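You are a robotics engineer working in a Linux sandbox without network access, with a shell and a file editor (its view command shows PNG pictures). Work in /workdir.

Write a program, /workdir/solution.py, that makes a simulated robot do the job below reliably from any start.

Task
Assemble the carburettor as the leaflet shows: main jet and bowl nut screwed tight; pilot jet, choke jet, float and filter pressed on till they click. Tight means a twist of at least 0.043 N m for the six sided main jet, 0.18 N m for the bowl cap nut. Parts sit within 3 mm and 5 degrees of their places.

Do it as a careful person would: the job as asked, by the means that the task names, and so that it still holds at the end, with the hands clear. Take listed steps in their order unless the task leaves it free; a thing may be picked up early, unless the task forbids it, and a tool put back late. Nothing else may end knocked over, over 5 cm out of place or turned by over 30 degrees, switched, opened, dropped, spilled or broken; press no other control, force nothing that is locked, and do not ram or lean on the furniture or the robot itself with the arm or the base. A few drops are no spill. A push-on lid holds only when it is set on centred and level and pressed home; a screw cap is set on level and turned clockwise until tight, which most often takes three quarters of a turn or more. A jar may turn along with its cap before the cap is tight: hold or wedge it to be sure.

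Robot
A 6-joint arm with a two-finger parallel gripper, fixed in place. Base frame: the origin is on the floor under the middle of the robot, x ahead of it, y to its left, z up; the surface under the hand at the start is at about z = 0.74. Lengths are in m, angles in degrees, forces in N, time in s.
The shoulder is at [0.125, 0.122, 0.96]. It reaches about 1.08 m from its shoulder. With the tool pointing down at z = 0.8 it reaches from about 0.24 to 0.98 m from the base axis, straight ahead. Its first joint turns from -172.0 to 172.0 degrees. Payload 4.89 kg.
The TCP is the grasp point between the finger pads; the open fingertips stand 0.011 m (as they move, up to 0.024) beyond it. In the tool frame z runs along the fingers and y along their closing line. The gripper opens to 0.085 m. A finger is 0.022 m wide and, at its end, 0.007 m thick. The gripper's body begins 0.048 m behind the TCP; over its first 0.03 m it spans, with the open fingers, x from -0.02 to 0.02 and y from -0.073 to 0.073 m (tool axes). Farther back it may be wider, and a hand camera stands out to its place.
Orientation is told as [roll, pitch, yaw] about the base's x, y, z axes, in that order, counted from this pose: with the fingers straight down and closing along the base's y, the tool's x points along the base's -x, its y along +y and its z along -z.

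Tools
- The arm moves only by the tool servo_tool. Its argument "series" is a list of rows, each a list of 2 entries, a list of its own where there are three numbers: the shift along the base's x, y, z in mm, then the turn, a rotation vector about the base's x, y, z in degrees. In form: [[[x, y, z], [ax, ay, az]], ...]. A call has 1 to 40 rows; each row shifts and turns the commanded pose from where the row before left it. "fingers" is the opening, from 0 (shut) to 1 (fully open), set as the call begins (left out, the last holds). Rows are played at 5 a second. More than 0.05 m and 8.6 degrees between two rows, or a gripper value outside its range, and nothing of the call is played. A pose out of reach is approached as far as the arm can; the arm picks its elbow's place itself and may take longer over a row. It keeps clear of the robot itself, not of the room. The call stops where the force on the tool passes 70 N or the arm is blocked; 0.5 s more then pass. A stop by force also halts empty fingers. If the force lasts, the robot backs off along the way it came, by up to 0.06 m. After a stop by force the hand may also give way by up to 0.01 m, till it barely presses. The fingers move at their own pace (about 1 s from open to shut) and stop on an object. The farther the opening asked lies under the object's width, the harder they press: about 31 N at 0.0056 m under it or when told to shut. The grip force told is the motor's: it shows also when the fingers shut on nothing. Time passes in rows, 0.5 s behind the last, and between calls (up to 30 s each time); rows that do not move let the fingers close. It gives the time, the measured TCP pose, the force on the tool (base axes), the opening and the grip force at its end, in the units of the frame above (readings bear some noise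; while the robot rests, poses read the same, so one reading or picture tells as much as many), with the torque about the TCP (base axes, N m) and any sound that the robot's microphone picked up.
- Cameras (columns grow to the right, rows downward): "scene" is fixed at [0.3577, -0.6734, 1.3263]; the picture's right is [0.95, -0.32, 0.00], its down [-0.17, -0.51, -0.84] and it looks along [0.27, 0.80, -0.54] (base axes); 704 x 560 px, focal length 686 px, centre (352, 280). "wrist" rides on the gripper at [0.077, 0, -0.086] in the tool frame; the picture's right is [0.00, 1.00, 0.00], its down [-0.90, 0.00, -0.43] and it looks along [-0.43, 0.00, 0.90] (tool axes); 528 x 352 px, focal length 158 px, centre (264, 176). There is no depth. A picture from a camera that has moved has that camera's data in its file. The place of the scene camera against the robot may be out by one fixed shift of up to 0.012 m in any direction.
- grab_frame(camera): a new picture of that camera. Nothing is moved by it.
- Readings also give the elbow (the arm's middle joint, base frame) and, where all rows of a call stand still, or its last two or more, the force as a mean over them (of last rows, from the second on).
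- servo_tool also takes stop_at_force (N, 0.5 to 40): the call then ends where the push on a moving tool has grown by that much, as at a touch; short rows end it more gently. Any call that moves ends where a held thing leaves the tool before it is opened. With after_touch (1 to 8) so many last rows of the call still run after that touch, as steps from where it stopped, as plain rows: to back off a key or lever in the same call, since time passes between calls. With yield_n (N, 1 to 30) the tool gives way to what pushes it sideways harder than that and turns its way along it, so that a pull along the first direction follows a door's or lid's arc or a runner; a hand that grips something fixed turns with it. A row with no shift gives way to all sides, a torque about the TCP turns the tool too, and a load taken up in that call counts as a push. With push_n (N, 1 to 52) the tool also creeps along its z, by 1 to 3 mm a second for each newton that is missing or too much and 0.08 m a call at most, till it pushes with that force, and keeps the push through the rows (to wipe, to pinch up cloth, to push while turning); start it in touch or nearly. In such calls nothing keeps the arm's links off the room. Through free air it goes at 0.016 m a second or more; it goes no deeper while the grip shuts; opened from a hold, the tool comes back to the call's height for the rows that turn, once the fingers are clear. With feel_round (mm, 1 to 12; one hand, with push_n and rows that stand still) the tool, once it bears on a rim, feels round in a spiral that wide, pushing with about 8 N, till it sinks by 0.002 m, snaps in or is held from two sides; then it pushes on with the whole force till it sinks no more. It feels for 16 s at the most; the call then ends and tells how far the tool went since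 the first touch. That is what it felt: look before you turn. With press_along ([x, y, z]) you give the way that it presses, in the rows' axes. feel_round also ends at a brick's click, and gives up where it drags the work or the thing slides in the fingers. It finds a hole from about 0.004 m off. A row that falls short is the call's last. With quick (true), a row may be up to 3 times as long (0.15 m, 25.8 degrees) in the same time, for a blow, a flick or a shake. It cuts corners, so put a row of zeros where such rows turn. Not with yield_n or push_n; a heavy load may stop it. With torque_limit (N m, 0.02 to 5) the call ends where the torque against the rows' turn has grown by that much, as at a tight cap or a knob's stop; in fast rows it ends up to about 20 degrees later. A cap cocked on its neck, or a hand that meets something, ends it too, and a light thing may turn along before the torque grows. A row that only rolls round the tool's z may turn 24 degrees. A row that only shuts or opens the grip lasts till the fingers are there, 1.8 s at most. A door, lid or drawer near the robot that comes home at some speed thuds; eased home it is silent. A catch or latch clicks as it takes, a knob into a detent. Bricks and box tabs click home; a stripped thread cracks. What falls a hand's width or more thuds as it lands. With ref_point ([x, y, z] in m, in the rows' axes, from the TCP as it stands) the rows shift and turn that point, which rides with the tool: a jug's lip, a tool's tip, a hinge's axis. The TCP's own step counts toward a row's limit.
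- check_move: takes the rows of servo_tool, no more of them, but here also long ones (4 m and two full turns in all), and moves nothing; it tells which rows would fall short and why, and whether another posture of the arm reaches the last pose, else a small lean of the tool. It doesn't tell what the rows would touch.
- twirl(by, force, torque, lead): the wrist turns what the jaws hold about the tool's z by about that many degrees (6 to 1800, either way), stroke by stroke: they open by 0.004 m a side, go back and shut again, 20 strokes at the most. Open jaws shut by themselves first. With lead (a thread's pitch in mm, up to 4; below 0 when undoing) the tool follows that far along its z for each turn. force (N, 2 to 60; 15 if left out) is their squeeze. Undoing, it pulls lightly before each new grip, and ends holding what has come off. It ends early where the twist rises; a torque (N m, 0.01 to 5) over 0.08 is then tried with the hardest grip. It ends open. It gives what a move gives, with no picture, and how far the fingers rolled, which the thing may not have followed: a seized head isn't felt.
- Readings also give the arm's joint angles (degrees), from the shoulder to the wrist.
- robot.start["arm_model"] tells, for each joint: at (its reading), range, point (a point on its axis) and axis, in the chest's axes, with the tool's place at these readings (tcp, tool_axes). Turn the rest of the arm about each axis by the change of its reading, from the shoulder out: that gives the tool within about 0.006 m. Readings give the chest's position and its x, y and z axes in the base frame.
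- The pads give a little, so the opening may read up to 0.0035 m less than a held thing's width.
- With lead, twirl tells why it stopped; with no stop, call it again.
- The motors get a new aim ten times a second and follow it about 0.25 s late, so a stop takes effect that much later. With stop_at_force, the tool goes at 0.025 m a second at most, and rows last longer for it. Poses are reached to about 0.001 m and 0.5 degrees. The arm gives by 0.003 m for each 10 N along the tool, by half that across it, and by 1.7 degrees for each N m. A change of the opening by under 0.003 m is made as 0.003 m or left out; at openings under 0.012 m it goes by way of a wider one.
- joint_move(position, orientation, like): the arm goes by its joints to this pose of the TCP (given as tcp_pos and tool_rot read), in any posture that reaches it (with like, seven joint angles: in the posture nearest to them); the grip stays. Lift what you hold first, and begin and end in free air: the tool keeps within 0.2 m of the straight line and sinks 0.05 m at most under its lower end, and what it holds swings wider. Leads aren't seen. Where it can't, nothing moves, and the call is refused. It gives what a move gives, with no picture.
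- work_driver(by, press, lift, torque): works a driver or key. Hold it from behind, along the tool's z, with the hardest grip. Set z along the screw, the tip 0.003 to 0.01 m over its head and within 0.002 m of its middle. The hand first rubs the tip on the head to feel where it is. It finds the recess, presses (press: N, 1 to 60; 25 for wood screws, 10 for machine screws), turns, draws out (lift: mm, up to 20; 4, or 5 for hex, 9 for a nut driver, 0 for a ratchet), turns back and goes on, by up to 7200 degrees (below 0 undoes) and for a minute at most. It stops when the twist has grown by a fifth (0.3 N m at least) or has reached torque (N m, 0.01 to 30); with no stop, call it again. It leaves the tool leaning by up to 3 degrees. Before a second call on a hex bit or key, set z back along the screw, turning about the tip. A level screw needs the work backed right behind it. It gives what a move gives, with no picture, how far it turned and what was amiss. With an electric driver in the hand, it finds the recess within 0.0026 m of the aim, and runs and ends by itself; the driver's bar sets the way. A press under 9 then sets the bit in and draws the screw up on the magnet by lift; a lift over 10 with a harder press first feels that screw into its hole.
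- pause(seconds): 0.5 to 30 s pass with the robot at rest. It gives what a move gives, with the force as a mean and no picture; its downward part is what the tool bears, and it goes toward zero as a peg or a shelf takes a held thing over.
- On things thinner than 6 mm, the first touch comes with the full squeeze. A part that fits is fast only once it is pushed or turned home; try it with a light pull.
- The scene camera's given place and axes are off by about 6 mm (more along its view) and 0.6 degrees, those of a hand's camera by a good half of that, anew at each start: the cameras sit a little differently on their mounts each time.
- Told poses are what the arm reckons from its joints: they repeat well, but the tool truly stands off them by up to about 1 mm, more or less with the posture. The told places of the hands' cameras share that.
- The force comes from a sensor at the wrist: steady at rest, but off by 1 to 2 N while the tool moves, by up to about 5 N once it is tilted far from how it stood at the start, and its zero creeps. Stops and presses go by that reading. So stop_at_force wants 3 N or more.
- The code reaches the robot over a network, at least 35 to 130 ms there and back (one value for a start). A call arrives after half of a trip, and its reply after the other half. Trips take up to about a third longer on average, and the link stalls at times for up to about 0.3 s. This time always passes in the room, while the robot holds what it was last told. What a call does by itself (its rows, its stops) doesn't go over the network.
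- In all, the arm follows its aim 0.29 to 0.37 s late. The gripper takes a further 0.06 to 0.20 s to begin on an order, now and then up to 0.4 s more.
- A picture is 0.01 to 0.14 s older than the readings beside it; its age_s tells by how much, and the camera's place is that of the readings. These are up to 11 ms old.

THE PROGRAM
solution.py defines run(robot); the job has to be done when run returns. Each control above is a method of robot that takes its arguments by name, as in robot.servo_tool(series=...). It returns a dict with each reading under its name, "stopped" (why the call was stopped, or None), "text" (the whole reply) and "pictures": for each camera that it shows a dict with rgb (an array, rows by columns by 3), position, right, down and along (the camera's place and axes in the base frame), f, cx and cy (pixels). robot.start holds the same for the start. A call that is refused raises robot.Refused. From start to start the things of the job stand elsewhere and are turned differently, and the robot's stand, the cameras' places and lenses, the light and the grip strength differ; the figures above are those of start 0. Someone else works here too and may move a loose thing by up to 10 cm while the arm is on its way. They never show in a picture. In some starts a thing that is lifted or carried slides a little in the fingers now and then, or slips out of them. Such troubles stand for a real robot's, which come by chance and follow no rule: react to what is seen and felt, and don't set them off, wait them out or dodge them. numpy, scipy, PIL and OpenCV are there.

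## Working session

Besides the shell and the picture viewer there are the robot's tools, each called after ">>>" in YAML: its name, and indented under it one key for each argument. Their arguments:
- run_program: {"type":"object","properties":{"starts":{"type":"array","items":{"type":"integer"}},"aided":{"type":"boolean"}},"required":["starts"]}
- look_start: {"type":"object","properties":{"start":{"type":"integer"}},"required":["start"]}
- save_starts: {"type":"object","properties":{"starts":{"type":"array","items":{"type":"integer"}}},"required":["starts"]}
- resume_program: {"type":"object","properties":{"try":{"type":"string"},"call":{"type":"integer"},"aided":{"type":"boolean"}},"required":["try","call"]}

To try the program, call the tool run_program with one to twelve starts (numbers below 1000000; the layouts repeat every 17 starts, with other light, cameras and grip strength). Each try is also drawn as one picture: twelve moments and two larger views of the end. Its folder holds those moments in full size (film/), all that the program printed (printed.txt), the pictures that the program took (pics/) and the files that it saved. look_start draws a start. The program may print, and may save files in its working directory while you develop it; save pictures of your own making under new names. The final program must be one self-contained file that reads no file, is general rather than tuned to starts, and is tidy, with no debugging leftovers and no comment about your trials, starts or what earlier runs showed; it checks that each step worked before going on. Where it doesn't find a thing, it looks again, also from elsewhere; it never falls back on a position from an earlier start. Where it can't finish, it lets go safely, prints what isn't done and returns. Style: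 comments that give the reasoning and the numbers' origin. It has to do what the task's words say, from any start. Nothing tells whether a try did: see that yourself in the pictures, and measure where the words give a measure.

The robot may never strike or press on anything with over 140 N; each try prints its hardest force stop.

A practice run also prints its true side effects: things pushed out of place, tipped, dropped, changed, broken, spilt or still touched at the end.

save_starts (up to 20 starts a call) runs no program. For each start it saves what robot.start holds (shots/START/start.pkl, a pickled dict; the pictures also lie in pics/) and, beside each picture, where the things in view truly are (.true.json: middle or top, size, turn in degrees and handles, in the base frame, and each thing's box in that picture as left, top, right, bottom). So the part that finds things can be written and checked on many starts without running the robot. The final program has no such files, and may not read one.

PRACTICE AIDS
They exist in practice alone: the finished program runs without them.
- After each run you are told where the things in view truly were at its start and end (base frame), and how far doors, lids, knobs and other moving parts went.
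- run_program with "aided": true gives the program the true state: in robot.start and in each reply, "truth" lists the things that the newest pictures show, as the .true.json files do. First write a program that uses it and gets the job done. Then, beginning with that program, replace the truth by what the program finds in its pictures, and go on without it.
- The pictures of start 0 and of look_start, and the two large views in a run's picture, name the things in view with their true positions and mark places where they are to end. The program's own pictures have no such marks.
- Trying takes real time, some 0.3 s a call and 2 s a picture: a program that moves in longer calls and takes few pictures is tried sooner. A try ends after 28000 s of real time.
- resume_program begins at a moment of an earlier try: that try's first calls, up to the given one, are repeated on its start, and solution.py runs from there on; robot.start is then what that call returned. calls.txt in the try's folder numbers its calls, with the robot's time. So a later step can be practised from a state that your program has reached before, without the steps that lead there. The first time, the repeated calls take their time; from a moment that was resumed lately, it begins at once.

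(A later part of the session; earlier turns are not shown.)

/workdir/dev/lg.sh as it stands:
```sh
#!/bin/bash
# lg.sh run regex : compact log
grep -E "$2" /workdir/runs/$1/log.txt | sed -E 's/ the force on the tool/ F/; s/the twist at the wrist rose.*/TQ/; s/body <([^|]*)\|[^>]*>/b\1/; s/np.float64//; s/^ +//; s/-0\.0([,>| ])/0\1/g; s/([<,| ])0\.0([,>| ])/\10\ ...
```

```bash
cd /workdir && ls && dev/lg.sh 073_start205 'needle' 170
```

```text
build.sh
dev
final.sh
pics
runs
shots
solution.py
src
start0
v
48 p15 survey {'body': [700.0, 60.0], 'leaflet': [969.0, 148.0], 'other leaflet': [942.0, -620.0], 'fuse block': [682.0, -397.0], 'jet block': [615.0, 295.0], 'bowl': [76
329 p35   see needle [0.64, 0.64, 0.26, 0.26]
329 p35 plan needle <97.2,118.5,0|0.0,0,0> ((2.9), 1) TRUE -0.4,0.5,-0.2 tilt 0
335 p36 last look needle 0.59 TRUE -0.4,0.5,-0.2 tilt 0
340 p36 grip needle 4.80 25.40
345 p37 TROUBLE needle it slipped out of the fingers
345 p38 SLIP needle <17.5,3.0,122.1|0.3,0,-179.4> TRUE 26.5,-4.4,-121.3 tilt 90
358 p38 feel needle -3.93 None
358 p38 TROUBLE needle it is not felt in its place
388 p42   see needle [0.16, 0.16, 0.16, 0.16]
419 p46   see needle [0.23, 0.22, 0.18, 0.18]
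431 p48   see needle [0.21, 0.2, 0.2, 0.2]
450 p52   see needle [0.26, 0.21, 0.21, 0.2]
450 p52 plan needle <24.6,14.3,83.7|-70.5,-98.1,-56.4> None TRUE 20.8,-22.8,-72.2 tilt 90
450 p52 TROUBLE needle the hand has no room to take it
500 p56   see needle [0.26, 0.22, 0.22, 0.22]
570 p60   see needle [0.36, 0.34, 0.17, 0.12]
585 p62   see needle [0.2, 0.19, 0.18, 0.18]
617 p66   see needle []
622 p68   see needle []
634 p70   see needle [0.17, 0.17, 0.13, 0.1]
659 p74   see needle [0.23, 0.22, 0.21, 0.2]
721 p84   see needle [0.27, 0.26, 0.26, 0.26]
744 p86   see needle [0.32, 0.29, 0.21, 0.2]
760 p88   see needle [0.32, 0.32, 0.27, 0.27]
808 p98   see needle [0.25, 0.25, 0.25, 0.25]
858 p108   see needle [0.23, 0.23, 0.22, 0.22]
874 p110   see needle [0.27, 0.27, 0.24, 0.24]
890 p112   see needle [0.35, 0.34, 0.34, 0.34]
890 p112 plan needle <-54.9,318.1,12.5|11.0,-89.5,11.0> None TRUE 108.7,-317.0,-3.9 tilt 90
909 p113 last look needle 0.11 TRUE 108.7,-317.0,-3.9 tilt 90
909 p113 TROUBLE needle it was moved
917 p115   see needle [0.26, 0.26, 0.25, 0.25]
940 p119   see needle [0.33, 0.3, 0.29, 0.29]
953 p121   see needle [0.21, 0.15, 0.13, 0.08]
968 p123   see needle [0.17, 0.16, 0.15, 0.14]
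990 p127   see needle [0.17, 0.17, 0.15, 0.15]
1000 p129   see needle [0.26, 0.23, 0.23, 0.21]
1010 p131   see needle [0.33, 0.33, 0.31, 0.31]
1031 p135   see needle [0.24, 0.23, 0.22, 0.21]
1093 p145   see needle [0.27, 0.26, 0.25, 0.24]
1105 p147   see needle [0.29, 0.29, 0.29, 0.28]
1154 p157   see needle [0.34, 0.34, 0.28, 0.28]
1154 p157 plan needle <-74.7,-377.4,0|0,0,-1.5> ((2.9), 1) TRUE 115.8,376.6,0.8 tilt 90
1169 p158 last look needle -0.03 TRUE 115.8,376.6,0.8 tilt 90
1169 p158 TROUBLE needle it was moved
1177 p160   see needle [0.32, 0.25, 0.24, 0.23]
1197 p164   see needle [0.22, 0.22, 0.19, 0.19]
1210 p166   see needle [0.33, 0.25, 0.24, 0.23]
1225 p168   see needle [0.23, 0.23, 0.22, 0.22]
1249 p172   see needle [0.48, 0.43, 0.31, 0.31]
1249 p172 plan needle <45.1,-567.9,0|0,0,0.3> ((2.9), 1) TRUE -5.3,566.3,0.8 tilt 90
1255 p173 last look needle 0.23 TRUE -5.3,566.3,0.8 tilt 90
1259 p173 TROUBLE needle the fingers met something above it
1265 p175   see needle [0.48, 0.44, 0.3, 0.3]
1265 p175 plan needle <45.1,-567.8,0|0,0,0> ((2.9), 1) TRUE -5.3,566.2,0.8 tilt 90
1274 p176 last look needle 0.32 TRUE -5.3,566.2,0.8 tilt 90
1277 p176 TROUBLE needle the fingers met something above it
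1284 p178   see needle [0.46, 0.45, 0.32, 0.32]
1284 p178 plan needle <43.3,-568.6,0|0,0,-0.4> ((2.9), 1) TRUE -3.5,567.0,0.8 tilt 90
1291 p179 last look needle 0.30 TRUE -3.5,567.0,0.8 tilt 90
1297 p179 TROUBLE needle the fingers met something above it
1304 p181   see needle [0.5, 0.5, 0.3, 0.29]
1304 p181 plan needle <43.9,-568.4,0|0,0,-0.2> ((2.9), 1) TRUE -4.2,566.8,0.8 tilt 90
1310 p182 last look needle 0.31 TRUE -4.2,566.8,0.8 tilt 90
1315 p182 TROUBLE needle the fingers met something above it
1321 p184   see needle [0.5, 0.5, 0.28, 0.28]
1321 p184 plan needle <43.9,-568.3,0|0,0,0.2> ((2.9), 1) TRUE -4.2,566.7,0.8 tilt 90
1328 p185 last look needle 0.23 TRUE -4.2,566.7,0.8 tilt 90
1334 p185 TROUBLE needle the fingers met something above it
1341 p187   see needle [0.47, 0.47, 0.3, 0.3]
1341 p187 plan needle <44.4,-568.3,0|0,0,-0.3> ((2.9), 1) TRUE -4.7,566.7,0.8 tilt 90
1351 p188 last look needle 0.32 TRUE -4.7,566.7,0.8 tilt 90
1353 p188 TROUBLE needle the fingers met something above it
1359 p190   see needle [0.47, 0.46, 0.28, 0.28]
1359 p190 plan needle <44.7,-568.2,0|0,0,0> ((2.9), 1) TRUE -4.9,566.6,0.8 tilt 90
1370 p191 last look needle 0.16 TRUE -4.9,566.6,0.8 tilt 90
1376 p191 grip needle 0.00 21.50
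1378 p191 TROUBLE needle the fingers did not close on it
```

```bash
cd /workdir && wc -l src/*.py && cat src/i_job.py
```

```text
   191 src/a_geom.py
    90 src/b_models.py
   168 src/c_arm.py
    98 src/d_hand.py
   350 src/e_vision.py
   318 src/f_find.py
   353 src/g_world.py
   262 src/h_plan.py
   486 src/i_job.py
    56 src/j_dev.py
  2372 total


# ---------------------------------------------------------------------------
# The job.
# ---------------------------------------------------------------------------

TOUCH = 4.0    # N; the least push that stands clear of the force sensor's errors
PATIENCE = 12  # mishaps that one part may have; a search of the whole bench in vain counts as five

# First opening beyond the part's width, step (mm) and the squeeze that is enough (N): the gasket is
# a frail frame, and a hard squeeze flips the washer on edge.
LIGHT_GRIPS = {'gasket': (0.5, 0.25, 1.5), 'washer': (-1.5, 0.7, 6)}

# Parts whose place is checked by sight. The others are felt with the fingertips.
SEEN = ('float', 'gasket', 'bowl', 'washer')

# The seal that goes on before a part: lying askew, it keeps that part from going home.
SEALS = {'bowl': 'gasket', 'nut': 'washer'}

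# Parts that go into a bore or onto a spigot with little play, and could as well pass beside it.
SLIM = ('choke jet', 'pilot jet', 'needle', 'tube', 'filter')

# Offsets (mm) at which a part is offered to its seat, till it goes in.
# They lie along and across the pads; a part can slide along them, but not across.
OFFSETS = sorted(((u, v) for u in np.arange(-3, 3.1) for v in (-1, 0, 1)), key=lambda o: o[0] ** 2 + 3 * o[1] ** 2)[:11]


class Job:
    """The steps of the work, and what is known of the part whose turn it is."""

    def __init__(self, robot):
        self.arm = Arm(robot)
        self.world = World(self.arm)
        self.held = None       # (name, tool pose in the part's frame, width)
        self.last_seen = None  # where the part in work left the fingers
        self.way_out = None    # where the hand came from, while it is down at a part
        self.views = None      # pictures that have just shown where it is
        self.seated = None     # its seat, once it is let go or has slipped out there
        self.homes = {}        # where the thin parts were set out
        self.clicks = 0        # how many were heard before its turn
        self.askew = 0         # how often it has been seen to lie askew in its seat

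    # -- Handling ------------------------------------------------------------

    def carry(self, goal):
        """Brings the tool to the goal with room for the held part."""
        name, G, _ = self.held
        self.world.travel(goal, apply(inv(G), SHAPES[name].corners))
        self.check_grip()

    def check_grip(self):
        """On nothing, the fingers either shut or, if told to stop short, lose their squeeze."""
        if self.arm.reply['grasp_force'] < 0.6 or self.arm.width < self.held[2] - 3:
            raise Slipped('it slipped out of the fingers')

    def close_on(self, name, width):
        """Shuts the fingers: hard on what bears it, step by step on the two thin parts."""
        arm = self.arm
        if name not in LIGHT_GRIPS:
            arm.grip(0)
        else:
            # The squeeze grows by 6 N a millimetre. The fingers ignore steps under 3 mm,
            # so each trial begins from a wider opening.
            first, step, force = LIGHT_GRIPS[name]
            for opening in np.arange(width + first, width - 5, -step):
                arm.grip(width + 6)
                if arm.grip(opening)['grasp_force'] >= force:
                    break
        log('grip', name, arm.width, arm.reply['grasp_force'])  # DEV

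    def pick(self, name, views, G, width, pose, opening, aside=(0, 0), square=True):
        """Takes the part, which these views have shown at this pose, by the grasp G, and lifts it.

        With `square`, it has to be as wide in the fingers as the grasp says.
        """
        arm, world, shape = self.arm, self.world, SHAPES[name]
        arm.opening = opening
        world.failed.append(pose @ G)  # till it has worked
        world.travel(shift(*aside, CLEAR) @ pose @ G)
        # A last look, as someone may have moved the part meanwhile.
        view, others = world.look(), world.others(name)
        score = likeness([view], shape, pose, others)
        log('last look', name, score, world.told(name))  # DEV
        if score is not None and score < 0.15:
            raise Trouble('it was moved')
        pose = refine(views + [view], shape, pose, (1, 1, 0, 0, 0, 2), (1, 0, 0), others)
        T = pose @ G
        # Where the pads come within 2 mm of what the part lies on, they feel for it: that tells
        # the part's height better than the pictures do.
        spare = apply(T, box(*hand_boxes(opening)[0, :6]))[:, 2].min() - underside(name, pose)
        feel = -1 < spare < 2
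        self.way_out = shift(*aside, CLEAR) @ T
        arm.settle(self.way_out)
        if not arm.move(raised(T, 6), step=5, stop_at_force=TOUCH):
            arm.settle(raised(T, 6))
            touched = arm.lower(T[2, 3] - feel * (spare + 3), TOUCH, 1.5)
            if feel and touched and abs(arm.pose[2, 3] - T[2, 3] + spare) < 2:
                log('felt', arm.pose[2, 3] - T[2, 3] + spare)  # DEV
                pose = raised(pose, arm.pose[2, 3] - T[2, 3] + spare)
        log('at part', inv(G) @ inv(pose) @ arm.pose, arm.reply['stopped'])  # DEV
        if arm.pose[2, 3] - T[2, 3] > 2:
            raise Trouble('the fingers met something above it')
        world.origins.setdefault(name, world.foot(name))
        self.close_on(name, width)
        if arm.reply['grasp_force'] < 1.5 or arm.width < 3 or square and abs(arm.width - width) > 1 + 0.12 * width:
            world.misses.append(world.foot(name))
            arm.grip(opening)
            raise Trouble('the fingers did not close on it')
        # The fingers centre and square the part, but leave it where it was along the pads.
        slide = (inv(arm.pose) @ pose @ G)[:3, 3]
        self.held = name, G @ shift(-slide[0], 0, -slide[2]), arm.width
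        del world.poses[name]
        arm.aim = arm.pose
        arm.move(raised(arm.aim, 6), self.way_out, step=8)
        self.way_out = None
        self.check_grip()
        world.failed.pop()
        world.look(); log('lifted', world.told(name, arm.pose @ inv(self.held[1])))  # DEV

    def let_go(self, spare):
        """Opens by no more than `spare`, as other things may stand near, and draws the fingers out."""
        self.arm.grip(min(self.held[2] + spare, FULL_OPENING))
        self.held = None
        self.arm.move(raised(self.arm.aim, 25), step=10)

    def lay_down(self, pose):
        """Lowers the held part till it touches, quickly at first, and leaves it there."""
        name, G, _ = self.held
        T = pose @ G
        self.carry(raised(T, CLEAR))
        self.arm.lower(T[2, 3] + 8, TOUCH, 5) or self.arm.lower(T[2, 3] - 4, 3, 1.5)
        log('laid', name, self.arm.pose[2, 3] - T[2, 3])  # DEV
        self.let_go(8)
        self.world.poses[name] = pose
        self.world.used.append(self.world.foot(name))

    def places(self, name, G, width, near, rests):
        """Poses on free bench in which a part that is held so can be laid, the roomiest first."""
        room = self.world.room(name)
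        # The thin parts are best laid back on their ribs.
        if name in self.homes:
            yield from (way[1] for way in ways_to_pick(name, self.homes[name], G, width, room)[:1] if way[0] > 1)
        for spot, (rest, period) in product(self.world.free_spots(name, near), rests):
            for yaw in range(0, max(period, 1), 30):
                ways = ways_to_pick(name, shift(*spot) @ turn(z=yaw) @ rest, G, width, room)
                if ways and ways[0][0] > 2.5:
                    yield ways[0][1]

    def detour(self, planner, pose, plan):
        """A way to pick the part up, and a place to lay it from which it is easier to take."""
        first = None
        for k, (pick, rest) in enumerate(planner.moves(pose)[:60]):
            for place in islice(self.places(planner.name, *pick[:2], pose[:3, 3], [rest]), 24):
                if planner.eases(place, plan[0] + 0.7 if plan else 0):
                    return pick, place
                first = first or (pick, place)
            if first and k > 8:
                break
        # With no way to take it as it lies, any move is worth a try.
        return None if plan else first

    def push_out(self, name, T, way):
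        """Pushes a part that no grasp reaches along with one finger."""
        arm, world = self.arm, self.world
        world.failed.append(T)
        arm.opening = FULL_OPENING
        world.travel(raised(T, 20))
        arm.settle(raised(T, 12))
        arm.lower(T[2, 3] - 1, TOUCH, 1.5)
        log('nudge down', name, inv(T) @ arm.pose, arm.reply['stopped'])  # DEV
        if arm.pose[2, 3] < T[2, 3] + 3:
            arm.move(shift(*way) @ arm.aim, step=1.5, stop_at_force=8)
            world.poses[name] = shift(*way) @ world.poses[name]
        log('drawn', name, inv(T) @ arm.pose, arm.force, arm.reply['stopped'])  # DEV
        arm.move(raised(arm.aim, 25), step=10)

    def take(self, name):
        """Picks the part up so that it can go to its seat, laying it elsewhere first if need be.

        Returns the seat's pose in the body's frame, and the height over it at which to let go.
        """
        world = self.world
        for _ in range(6):
            views = self.views or world.locate(name, self.last_seen)
            self.views, self.last_seen, pose = None, None, world.poses[name]
            if name in SET_OUT_AT and underside(name, pose) > world.table + SET_OUT_AT[name][0] - 2:
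                self.homes.setdefault(name, pose)
            planner = Planner(name, world.body, world.room(name))
            plan = planner.direct(pose)
            log('plan', name, inv(world.body) @ pose, plan and (round(plan[0], 1), plan[1]), world.told(name))  # DEV
            detour = self.detour(planner, pose, plan) if plan is None or plan[0] < Planner.EASY else None
            if detour:
                log('detour', detour[1])  # DEV
                self.pick(name, views, *detour[0], square=False)
                self.lay_down(detour[1])
            elif plan:
                _, _, pick, seat, height = plan
                self.pick(name, views, *pick)
                return inv(world.body) @ seat, height
            elif nudge := planner.nudge(pose):
                self.push_out(name, *nudge)
            else:
                world.misses.append(world.foot(name))
                break
        raise Trouble('the hand has no room to take it')

    # -- Fitting -------------------------------------------------------------

    def offer(self, name, seat, height):
        """Brings the held part into its seat, as deep as it goes under a light push."""
        arm, world, fit = self.arm, self.world, FITS[name]
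        G = self.held[1]
        self.carry(raised(world.body @ seat @ G, fit.entry + 6))
        # The arm's told poses are off by up to 1 mm, with its posture: so the body is seen anew from here.
        view, part = world.look(), arm.pose @ inv(G)
        body = refine([view], SHAPES['body'], world.body, (1, 1, 0.3, 0, 0, 0.2), (1, 0, 0),
                      world.others('body') + [(SHAPES[name], part)])
        log('hover', name, 'body', inv(world.body) @ body, world.told(name, part))  # DEV
        T, clear = body @ seat @ G, fit.entry + 3
        for u, v in OFFSETS:
            aside = np.cross(u * T[:3, 1], (0, 0, 1)) + v * T[:3, 1]
            arm.point(shift(*aside + (0, 0, clear)) @ T, inv(G)[:3, 3])
            log('aimed', inv(body @ seat) @ arm.pose @ inv(G))  # DEV
            arm.lower(T[2, 3] + height - 0.5, fit.push, 1.2)
            self.check_grip()
            depth = arm.pose[2, 3] - T[2, 3]
            log('offer', name, u, v, inv(body @ seat) @ arm.pose @ inv(G), arm.force, arm.reply['stopped'])  # DEV
            # A slim part may have swung aside in the fingers and passed outside: the long tube by a slide
            # on its way, the others only after a push on the rim.
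            if depth < fit.inside and (name not in SLIM or name != 'tube' and (u, v) == (0, 0)):
                return body @ seat
            # A part that has slid down in the fingers seems to stand too high, though it's in its seat.
            if name in SLIM + ('main jet', 'float') and depth < fit.entry + 3:
                if self.hemmed_in(body[:3, 0] if name == 'float' else T[:3, 1]):
                    return body @ seat
            if not fit.inside < depth < fit.entry + 3:
                break
            clear = max(clear, depth + 3)
            arm.move(raised(arm.aim, clear - depth), step=8)
        raise Blocked('it does not go into its place')

    def hemmed_in(self, way):
        """Whether the held part, lifted off what it stands on, meets a wall within 2.5 mm on both sides."""
        start = self.arm.aim
        lifted = raised(start, 1)
        self.arm.move(lifted)
        walled = all(self.arm.move(shift(*side * way) @ lifted, step=0.7, rest=2, stop_at_force=3)
                     for side in (2.5, -2.5))
        self.arm.move(lifted, *[start] * walled, rest=2)
        log('hemmed', walled)  # DEV
        return walled

    def push_till_click(self, lowest):
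        """Pushes straight down, harder each time: a push fit takes 6 to 30 N. The arm gives by 1 mm for 3 N."""
        for force in (18, 26, 34):
            if self.arm.clicks == self.clicks:
                self.arm.lower(lowest - force / 3 - 2, force, 1)
                log('push', force, self.arm.pose[2, 3] - lowest, self.arm.clicks - self.clicks)  # DEV
        if self.arm.clicks == self.clicks:
            raise Missing('it did not click')

    def feel_top(self, name, seat):
        """Touches the part's top with the shut fingertips. Returns how much higher it stands than it should."""
        arm, room = self.arm, self.world.room(name)
        top = SHAPES[name].corners[:, 2].max()
        T = max((seat @ grasps(0, top, along=along, spin=spin)[0][0]
                 for along in (0, -5, 5) for spin in range(0, 360, 15)),
                key=lambda T: min(room.from_above(T, 0, -1), 2) - 0.1 * norm((T - seat)[:2, 3])
                - 0.003 * abs(arm.posture(T)[1] - arm.posture(arm.aim)[1]))
        self.world.travel(raised(T, FITS[name].entry + 15))
        arm.grip(0)
        if not arm.lower(T[2, 3] + 8, TOUCH, 5):
            arm.settle(raised(T, 8))
            arm.lower(T[2, 3] - 4, TOUCH, 1.5)
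        off = arm.pose[2, 3] - T[2, 3]
        log('feel', name, off, arm.reply['stopped'])  # DEV
        if not -2.5 < off < FITS[name].entry:
            raise Missing('it is not felt in its place')
        return off

    def stand_up(self, seat):
        """Sees to it that the needle stands upright. If it leans, a fingertip draws its top back.

        Within 5 degrees it rights itself, and its top is at most 0.7 mm off the middle; beyond that
        it falls against the rim, and its top is 1.3 mm off or more.
        """
        arm = self.arm
        for _ in range(4):
            lean = needle_lean(self.world.look_down(seat[:3, 3] + (0, 0, 15.5)), seat)
            log('LEAN', lean, norm(lean), self.world.told('needle', seat))  # DEV
            if norm(lean) < 0.9:
                return
            self.feel_top('needle', seat)
            # A millimetre deeper, the pad bears on it with 3 N. Its foot is at the far wall, so it goes past the middle.
            arm.move(raised(arm.aim, -1), rest=2)
            arm.point(shift(*-lean * (1 + 0.5 / norm(lean))) @ arm.pose, np.array([0, 0, fingertip(0)]))
            arm.move(raised(arm.aim, 25), step=5)
        raise Trouble('it leans in its seat')

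    def screw(self, name, seat):
        """Turns the part clockwise by its flats till the twist has twice in a row reached its mark."""
        arm, room = self.arm, self.world.room(name)
        flats, tips, start, squeeze, torque, lead = THREADS[name]
        if self.held is None:
            self.feel_top(name, seat)
            arm.move(raised(arm.aim, 15), step=8)
            T = max((raised(seat @ S @ grasps(flats, tips, spin=90)[0][0], start) for S in turns(60)),
                    key=lambda T: min(room(T, flats + 8), 1) - 0.01 * abs(arm.posture(T)[1] + 30))
            arm.opening = flats + 8
            self.world.travel(raised(T, 20))
            arm.settle(raised(T, 10))
            if arm.lower(T[2, 3], TOUCH, 2):
                raise Trouble('the fingers do not fit round it')
        self.held, tight = None, 0
        # Both threads are about three turns long.
        for _ in range(5):
            reply = arm.read(arm.robot.twirl(by=480, force=squeeze, torque=torque, lead=lead))
            arm.aim, arm.opening = arm.pose, arm.width
            log('twirl', name, (inv(seat) @ arm.pose)[:3, 3] - (0, 0, fingertip(flats) + tips), reply.get('fingers rolled'), reply['stopped'])  # DEV
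            stopped = 'rose to the torque' in (reply['stopped'] or '')
            tight = tight + 1 if stopped and (tight == 0 or reply['fingers rolled'] < 30) else int(stopped)
            if tight == 2:
                break
        arm.move(raised(arm.aim, 25), step=10)
        if tight < 2:
            raise Trouble('it does not come tight')

    def inspect(self, name, seat):
        """Looks whether the part lies in its seat. If it lies askew, it is to be taken from there."""
        world, shape = self.world, SHAPES[name]
        world.poses[name] = seat
        views, others = world.look_at(apply(seat, shape.middle), (150, 185, 230)), world.others(name)
        del world.poses[name]
        # The gasket's frame is 4 mm wide: that far aside, its inner edge would pass for its outer one.
        asides = (0, -4, 4) if name == 'gasket' else (0,)
        poses = [refine(views, shape, seat @ shift(*start), (2, 2, 2, 4, 4, 3 * (name in SAME_AFTER)),
                        (3, 2, 1, 0), others) for start in product(asides, asides, (0, 3.5))]
        score, pose = world.weigh(name, [(likeness(views, shape, T, others) or 0, T) for T in poses], others)[0]
        if views and score < 0.3:
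            free = leaning(views, name, [pose, raised(seat, 12)], world.table, others)
            free_score, free = world.weigh(name, [free], others)[0]
            log('  free', score, free_score, inv(seat) @ free)  # DEV
            if free_score > max(score + 0.06, CONVINCING):
                score, pose = free_score, free
        off = norm(apply(pose, shape.corners) - apply(seat, shape.corners)).max()
        log('inspect', name, score, inv(seat) @ pose, off, world.told(name, seat), world.told(name, pose))  # DEV
        if score < 0.25:
            raise Missing('it is not seen in its place')
        # What misses its seat rides 4 mm too high or more, the gasket maybe with one corner only. The pictures
        # tell a height only to about 3 mm: so a pose near the seat has to fit them clearly better.
        askew = off > (2 if name == 'gasket' else 3) and score > (likeness(views, shape, seat, others) or 0) + 0.05
        # A float that has fallen into its forks is taken up again, to be pushed home in the grasp.
        if askew or name == 'float':
            world.poses[name], self.views = pose, views
            self.askew += 1
            raise Missing('it lies askew')

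    def secure(self, name, seat):
        """Presses or screws home a part that stands in its seat, and checks that it is there."""
        if name in SEEN:
            return self.inspect(name, seat)
        if name in THREADS:
            self.screw(name, seat)
        off = self.feel_top(name, seat)
        if name in ('choke jet', 'pilot jet', 'filter'):
            self.push_till_click(self.arm.pose[2, 3] - off)
        # The fingertips tell a height to about 1 mm. What stands higher gets a light push, and is tried again.
        elif off > 1.5:
            self.arm.lower(self.arm.pose[2, 3] - off, 10, 1.2)
            raise Trouble(f'it stood {off:.1f} mm too high')
        self.arm.move(raised(self.arm.aim, 25), step=10)
        if name == 'needle':
            self.stand_up(seat)

    def install(self, name):
        """One attempt at a part, from where it is to home."""
        if self.seated is None:
            seat, height = self.take(name)
            if name in SEALS and self.askew > 1:
                raise Blocked('something under it keeps it askew')
            seat = self.offer(name, seat, height)
            # These two may tip under a fingertip, so they are pushed home in the grasp.
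            if name in ('float', 'filter'):
                self.push_till_click((seat @ self.held[1])[2, 3])
            # An upright hand stays round the nut, but lets it settle level on its thread.
            if name == 'nut' and self.held[1][2, 2] < -0.99:
                self.arm.grip(self.held[2] + 5)
            else:
                self.let_go(5)
            self.seated = seat
        if name not in ('float', 'filter') or self.arm.clicks == self.clicks:
            self.secure(name, self.seated)
        log('done', name)  # DEV
        self.world.poses[name], self.seated = self.seated, None
        self.world.fitted.add(name)

    def recover(self, name, trouble):
        """Gets the hand empty and clear after a mishap."""
        arm, seat = self.arm, self.world.body @ FITS[name].seat
        arm.aim = arm.pose
        if isinstance(trouble, Missing):
            self.seated, self.last_seen = None, self.world.body[:3, 3]
        # One that has been in the hand and shows nowhere may sit in its seat after all.
        elif isinstance(trouble, Lost) and name in self.world.origins:
            self.seated = seat
        # So may one that lay askew there, once the fingers have touched it.
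        elif self.askew and name in self.world.poses and norm((self.world.foot(name) - seat[:3, 3])[:2]) < 10:
            self.seated = seat
        if self.held and not isinstance(trouble, Slipped):
            with suppress(Slipped):
                self.put_aside()
        if self.held:
            G = self.held[1]
            self.last_seen, self.held = self.world.foot(name, arm.pose @ inv(G)), None
            self.world.look(); log('SLIP', name, inv(self.world.body) @ arm.pose @ inv(G), self.world.told(name, arm.pose @ inv(G)))  # DEV
            # Over its seat, a part often falls right into it: so that is tried first.
            if norm((self.last_seen - seat[:3, 3])[:2]) < SHAPES[name].radius + 10:
                self.seated = seat
        # The robot may tell of the same slip once more as the hand moves off.
        with suppress(Slipped):
            arm.move(raised(arm.aim, 30) if self.way_out is None else self.way_out, step=10)
        self.way_out = None

    def put_aside(self):
        """Lays the held part on free bench or, with no way there, on what is under it."""
        arm, (name, G, width) = self.arm, self.held
        arm.move(raised(arm.aim, 20), step=8)
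        for place in islice(self.places(name, G, width, arm.pose[:3, 3], RESTS[name]), 0, 20, 5):
            try:
                return self.lay_down(place)
            except Slipped:
                raise
            except Trouble:
                arm.move(raised(arm.aim, 20), step=8)
        arm.lower(self.world.table, TOUCH, 5)
        self.last_seen = self.world.foot(name, arm.pose @ inv(G))
        self.let_go(8)

    def fit(self, name, patience=PATIENCE):
        """Works at a part till it is home or has had too many mishaps. Returns whether it is home.

        A part that was home before is checked anew.
        """
        world = self.world
        self.views = self.last_seen = None
        self.seated = world.poses.pop(name) if name in world.fitted else None
        world.fitted.discard(name)
        world.misses, world.failed, world.leniency = [], [], 0.0
        self.clicks, self.askew = self.arm.clicks, 0
        while patience > 0:
            try:
                self.install(name)
                return True
            except (Trouble, self.arm.robot.Refused) as trouble:
                print(f'{name}: {trouble}')
                log('TROUBLE', name, trouble)  # DEV
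                patience -= 5 if isinstance(trouble, Lost) else 1
                self.recover(name, trouble)
                if isinstance(trouble, Blocked) and name in SEALS:
                    return self.fit(SEALS[name]) and self.fit(name, patience)
        return False

    def assemble(self):
        """Fits the parts in their order. Later ones cover earlier ones, so it ends at one that won't go in."""
        self.world.survey()
        log('survey', {n: self.world.foot(n)[:2].round().tolist() for n in self.world.poses})  # DEV
        for name in PARTS:
            if not self.fit(name):
                if DEV.get('go on'): log('GIVEN UP', name); continue  # DEV
                return


def run(robot):
    """Does the job, and ends with the hand empty and 80 mm clear of the work."""
    job = Job(robot)
    DEV['job'] = job  # DEV
    try:
        job.assemble()
    except (Trouble, robot.Refused) as trouble:
        print(trouble)
    with suppress(Trouble, robot.Refused):
        if job.held:
            job.put_aside()
        job.arm.move(raised(job.arm.aim, 80), step=20)
    left = [name for name in PARTS if name not in job.world.fitted]
    print('Not fitted: ' + ', '.join(left) if left else 'The carburettor is assembled.')
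```

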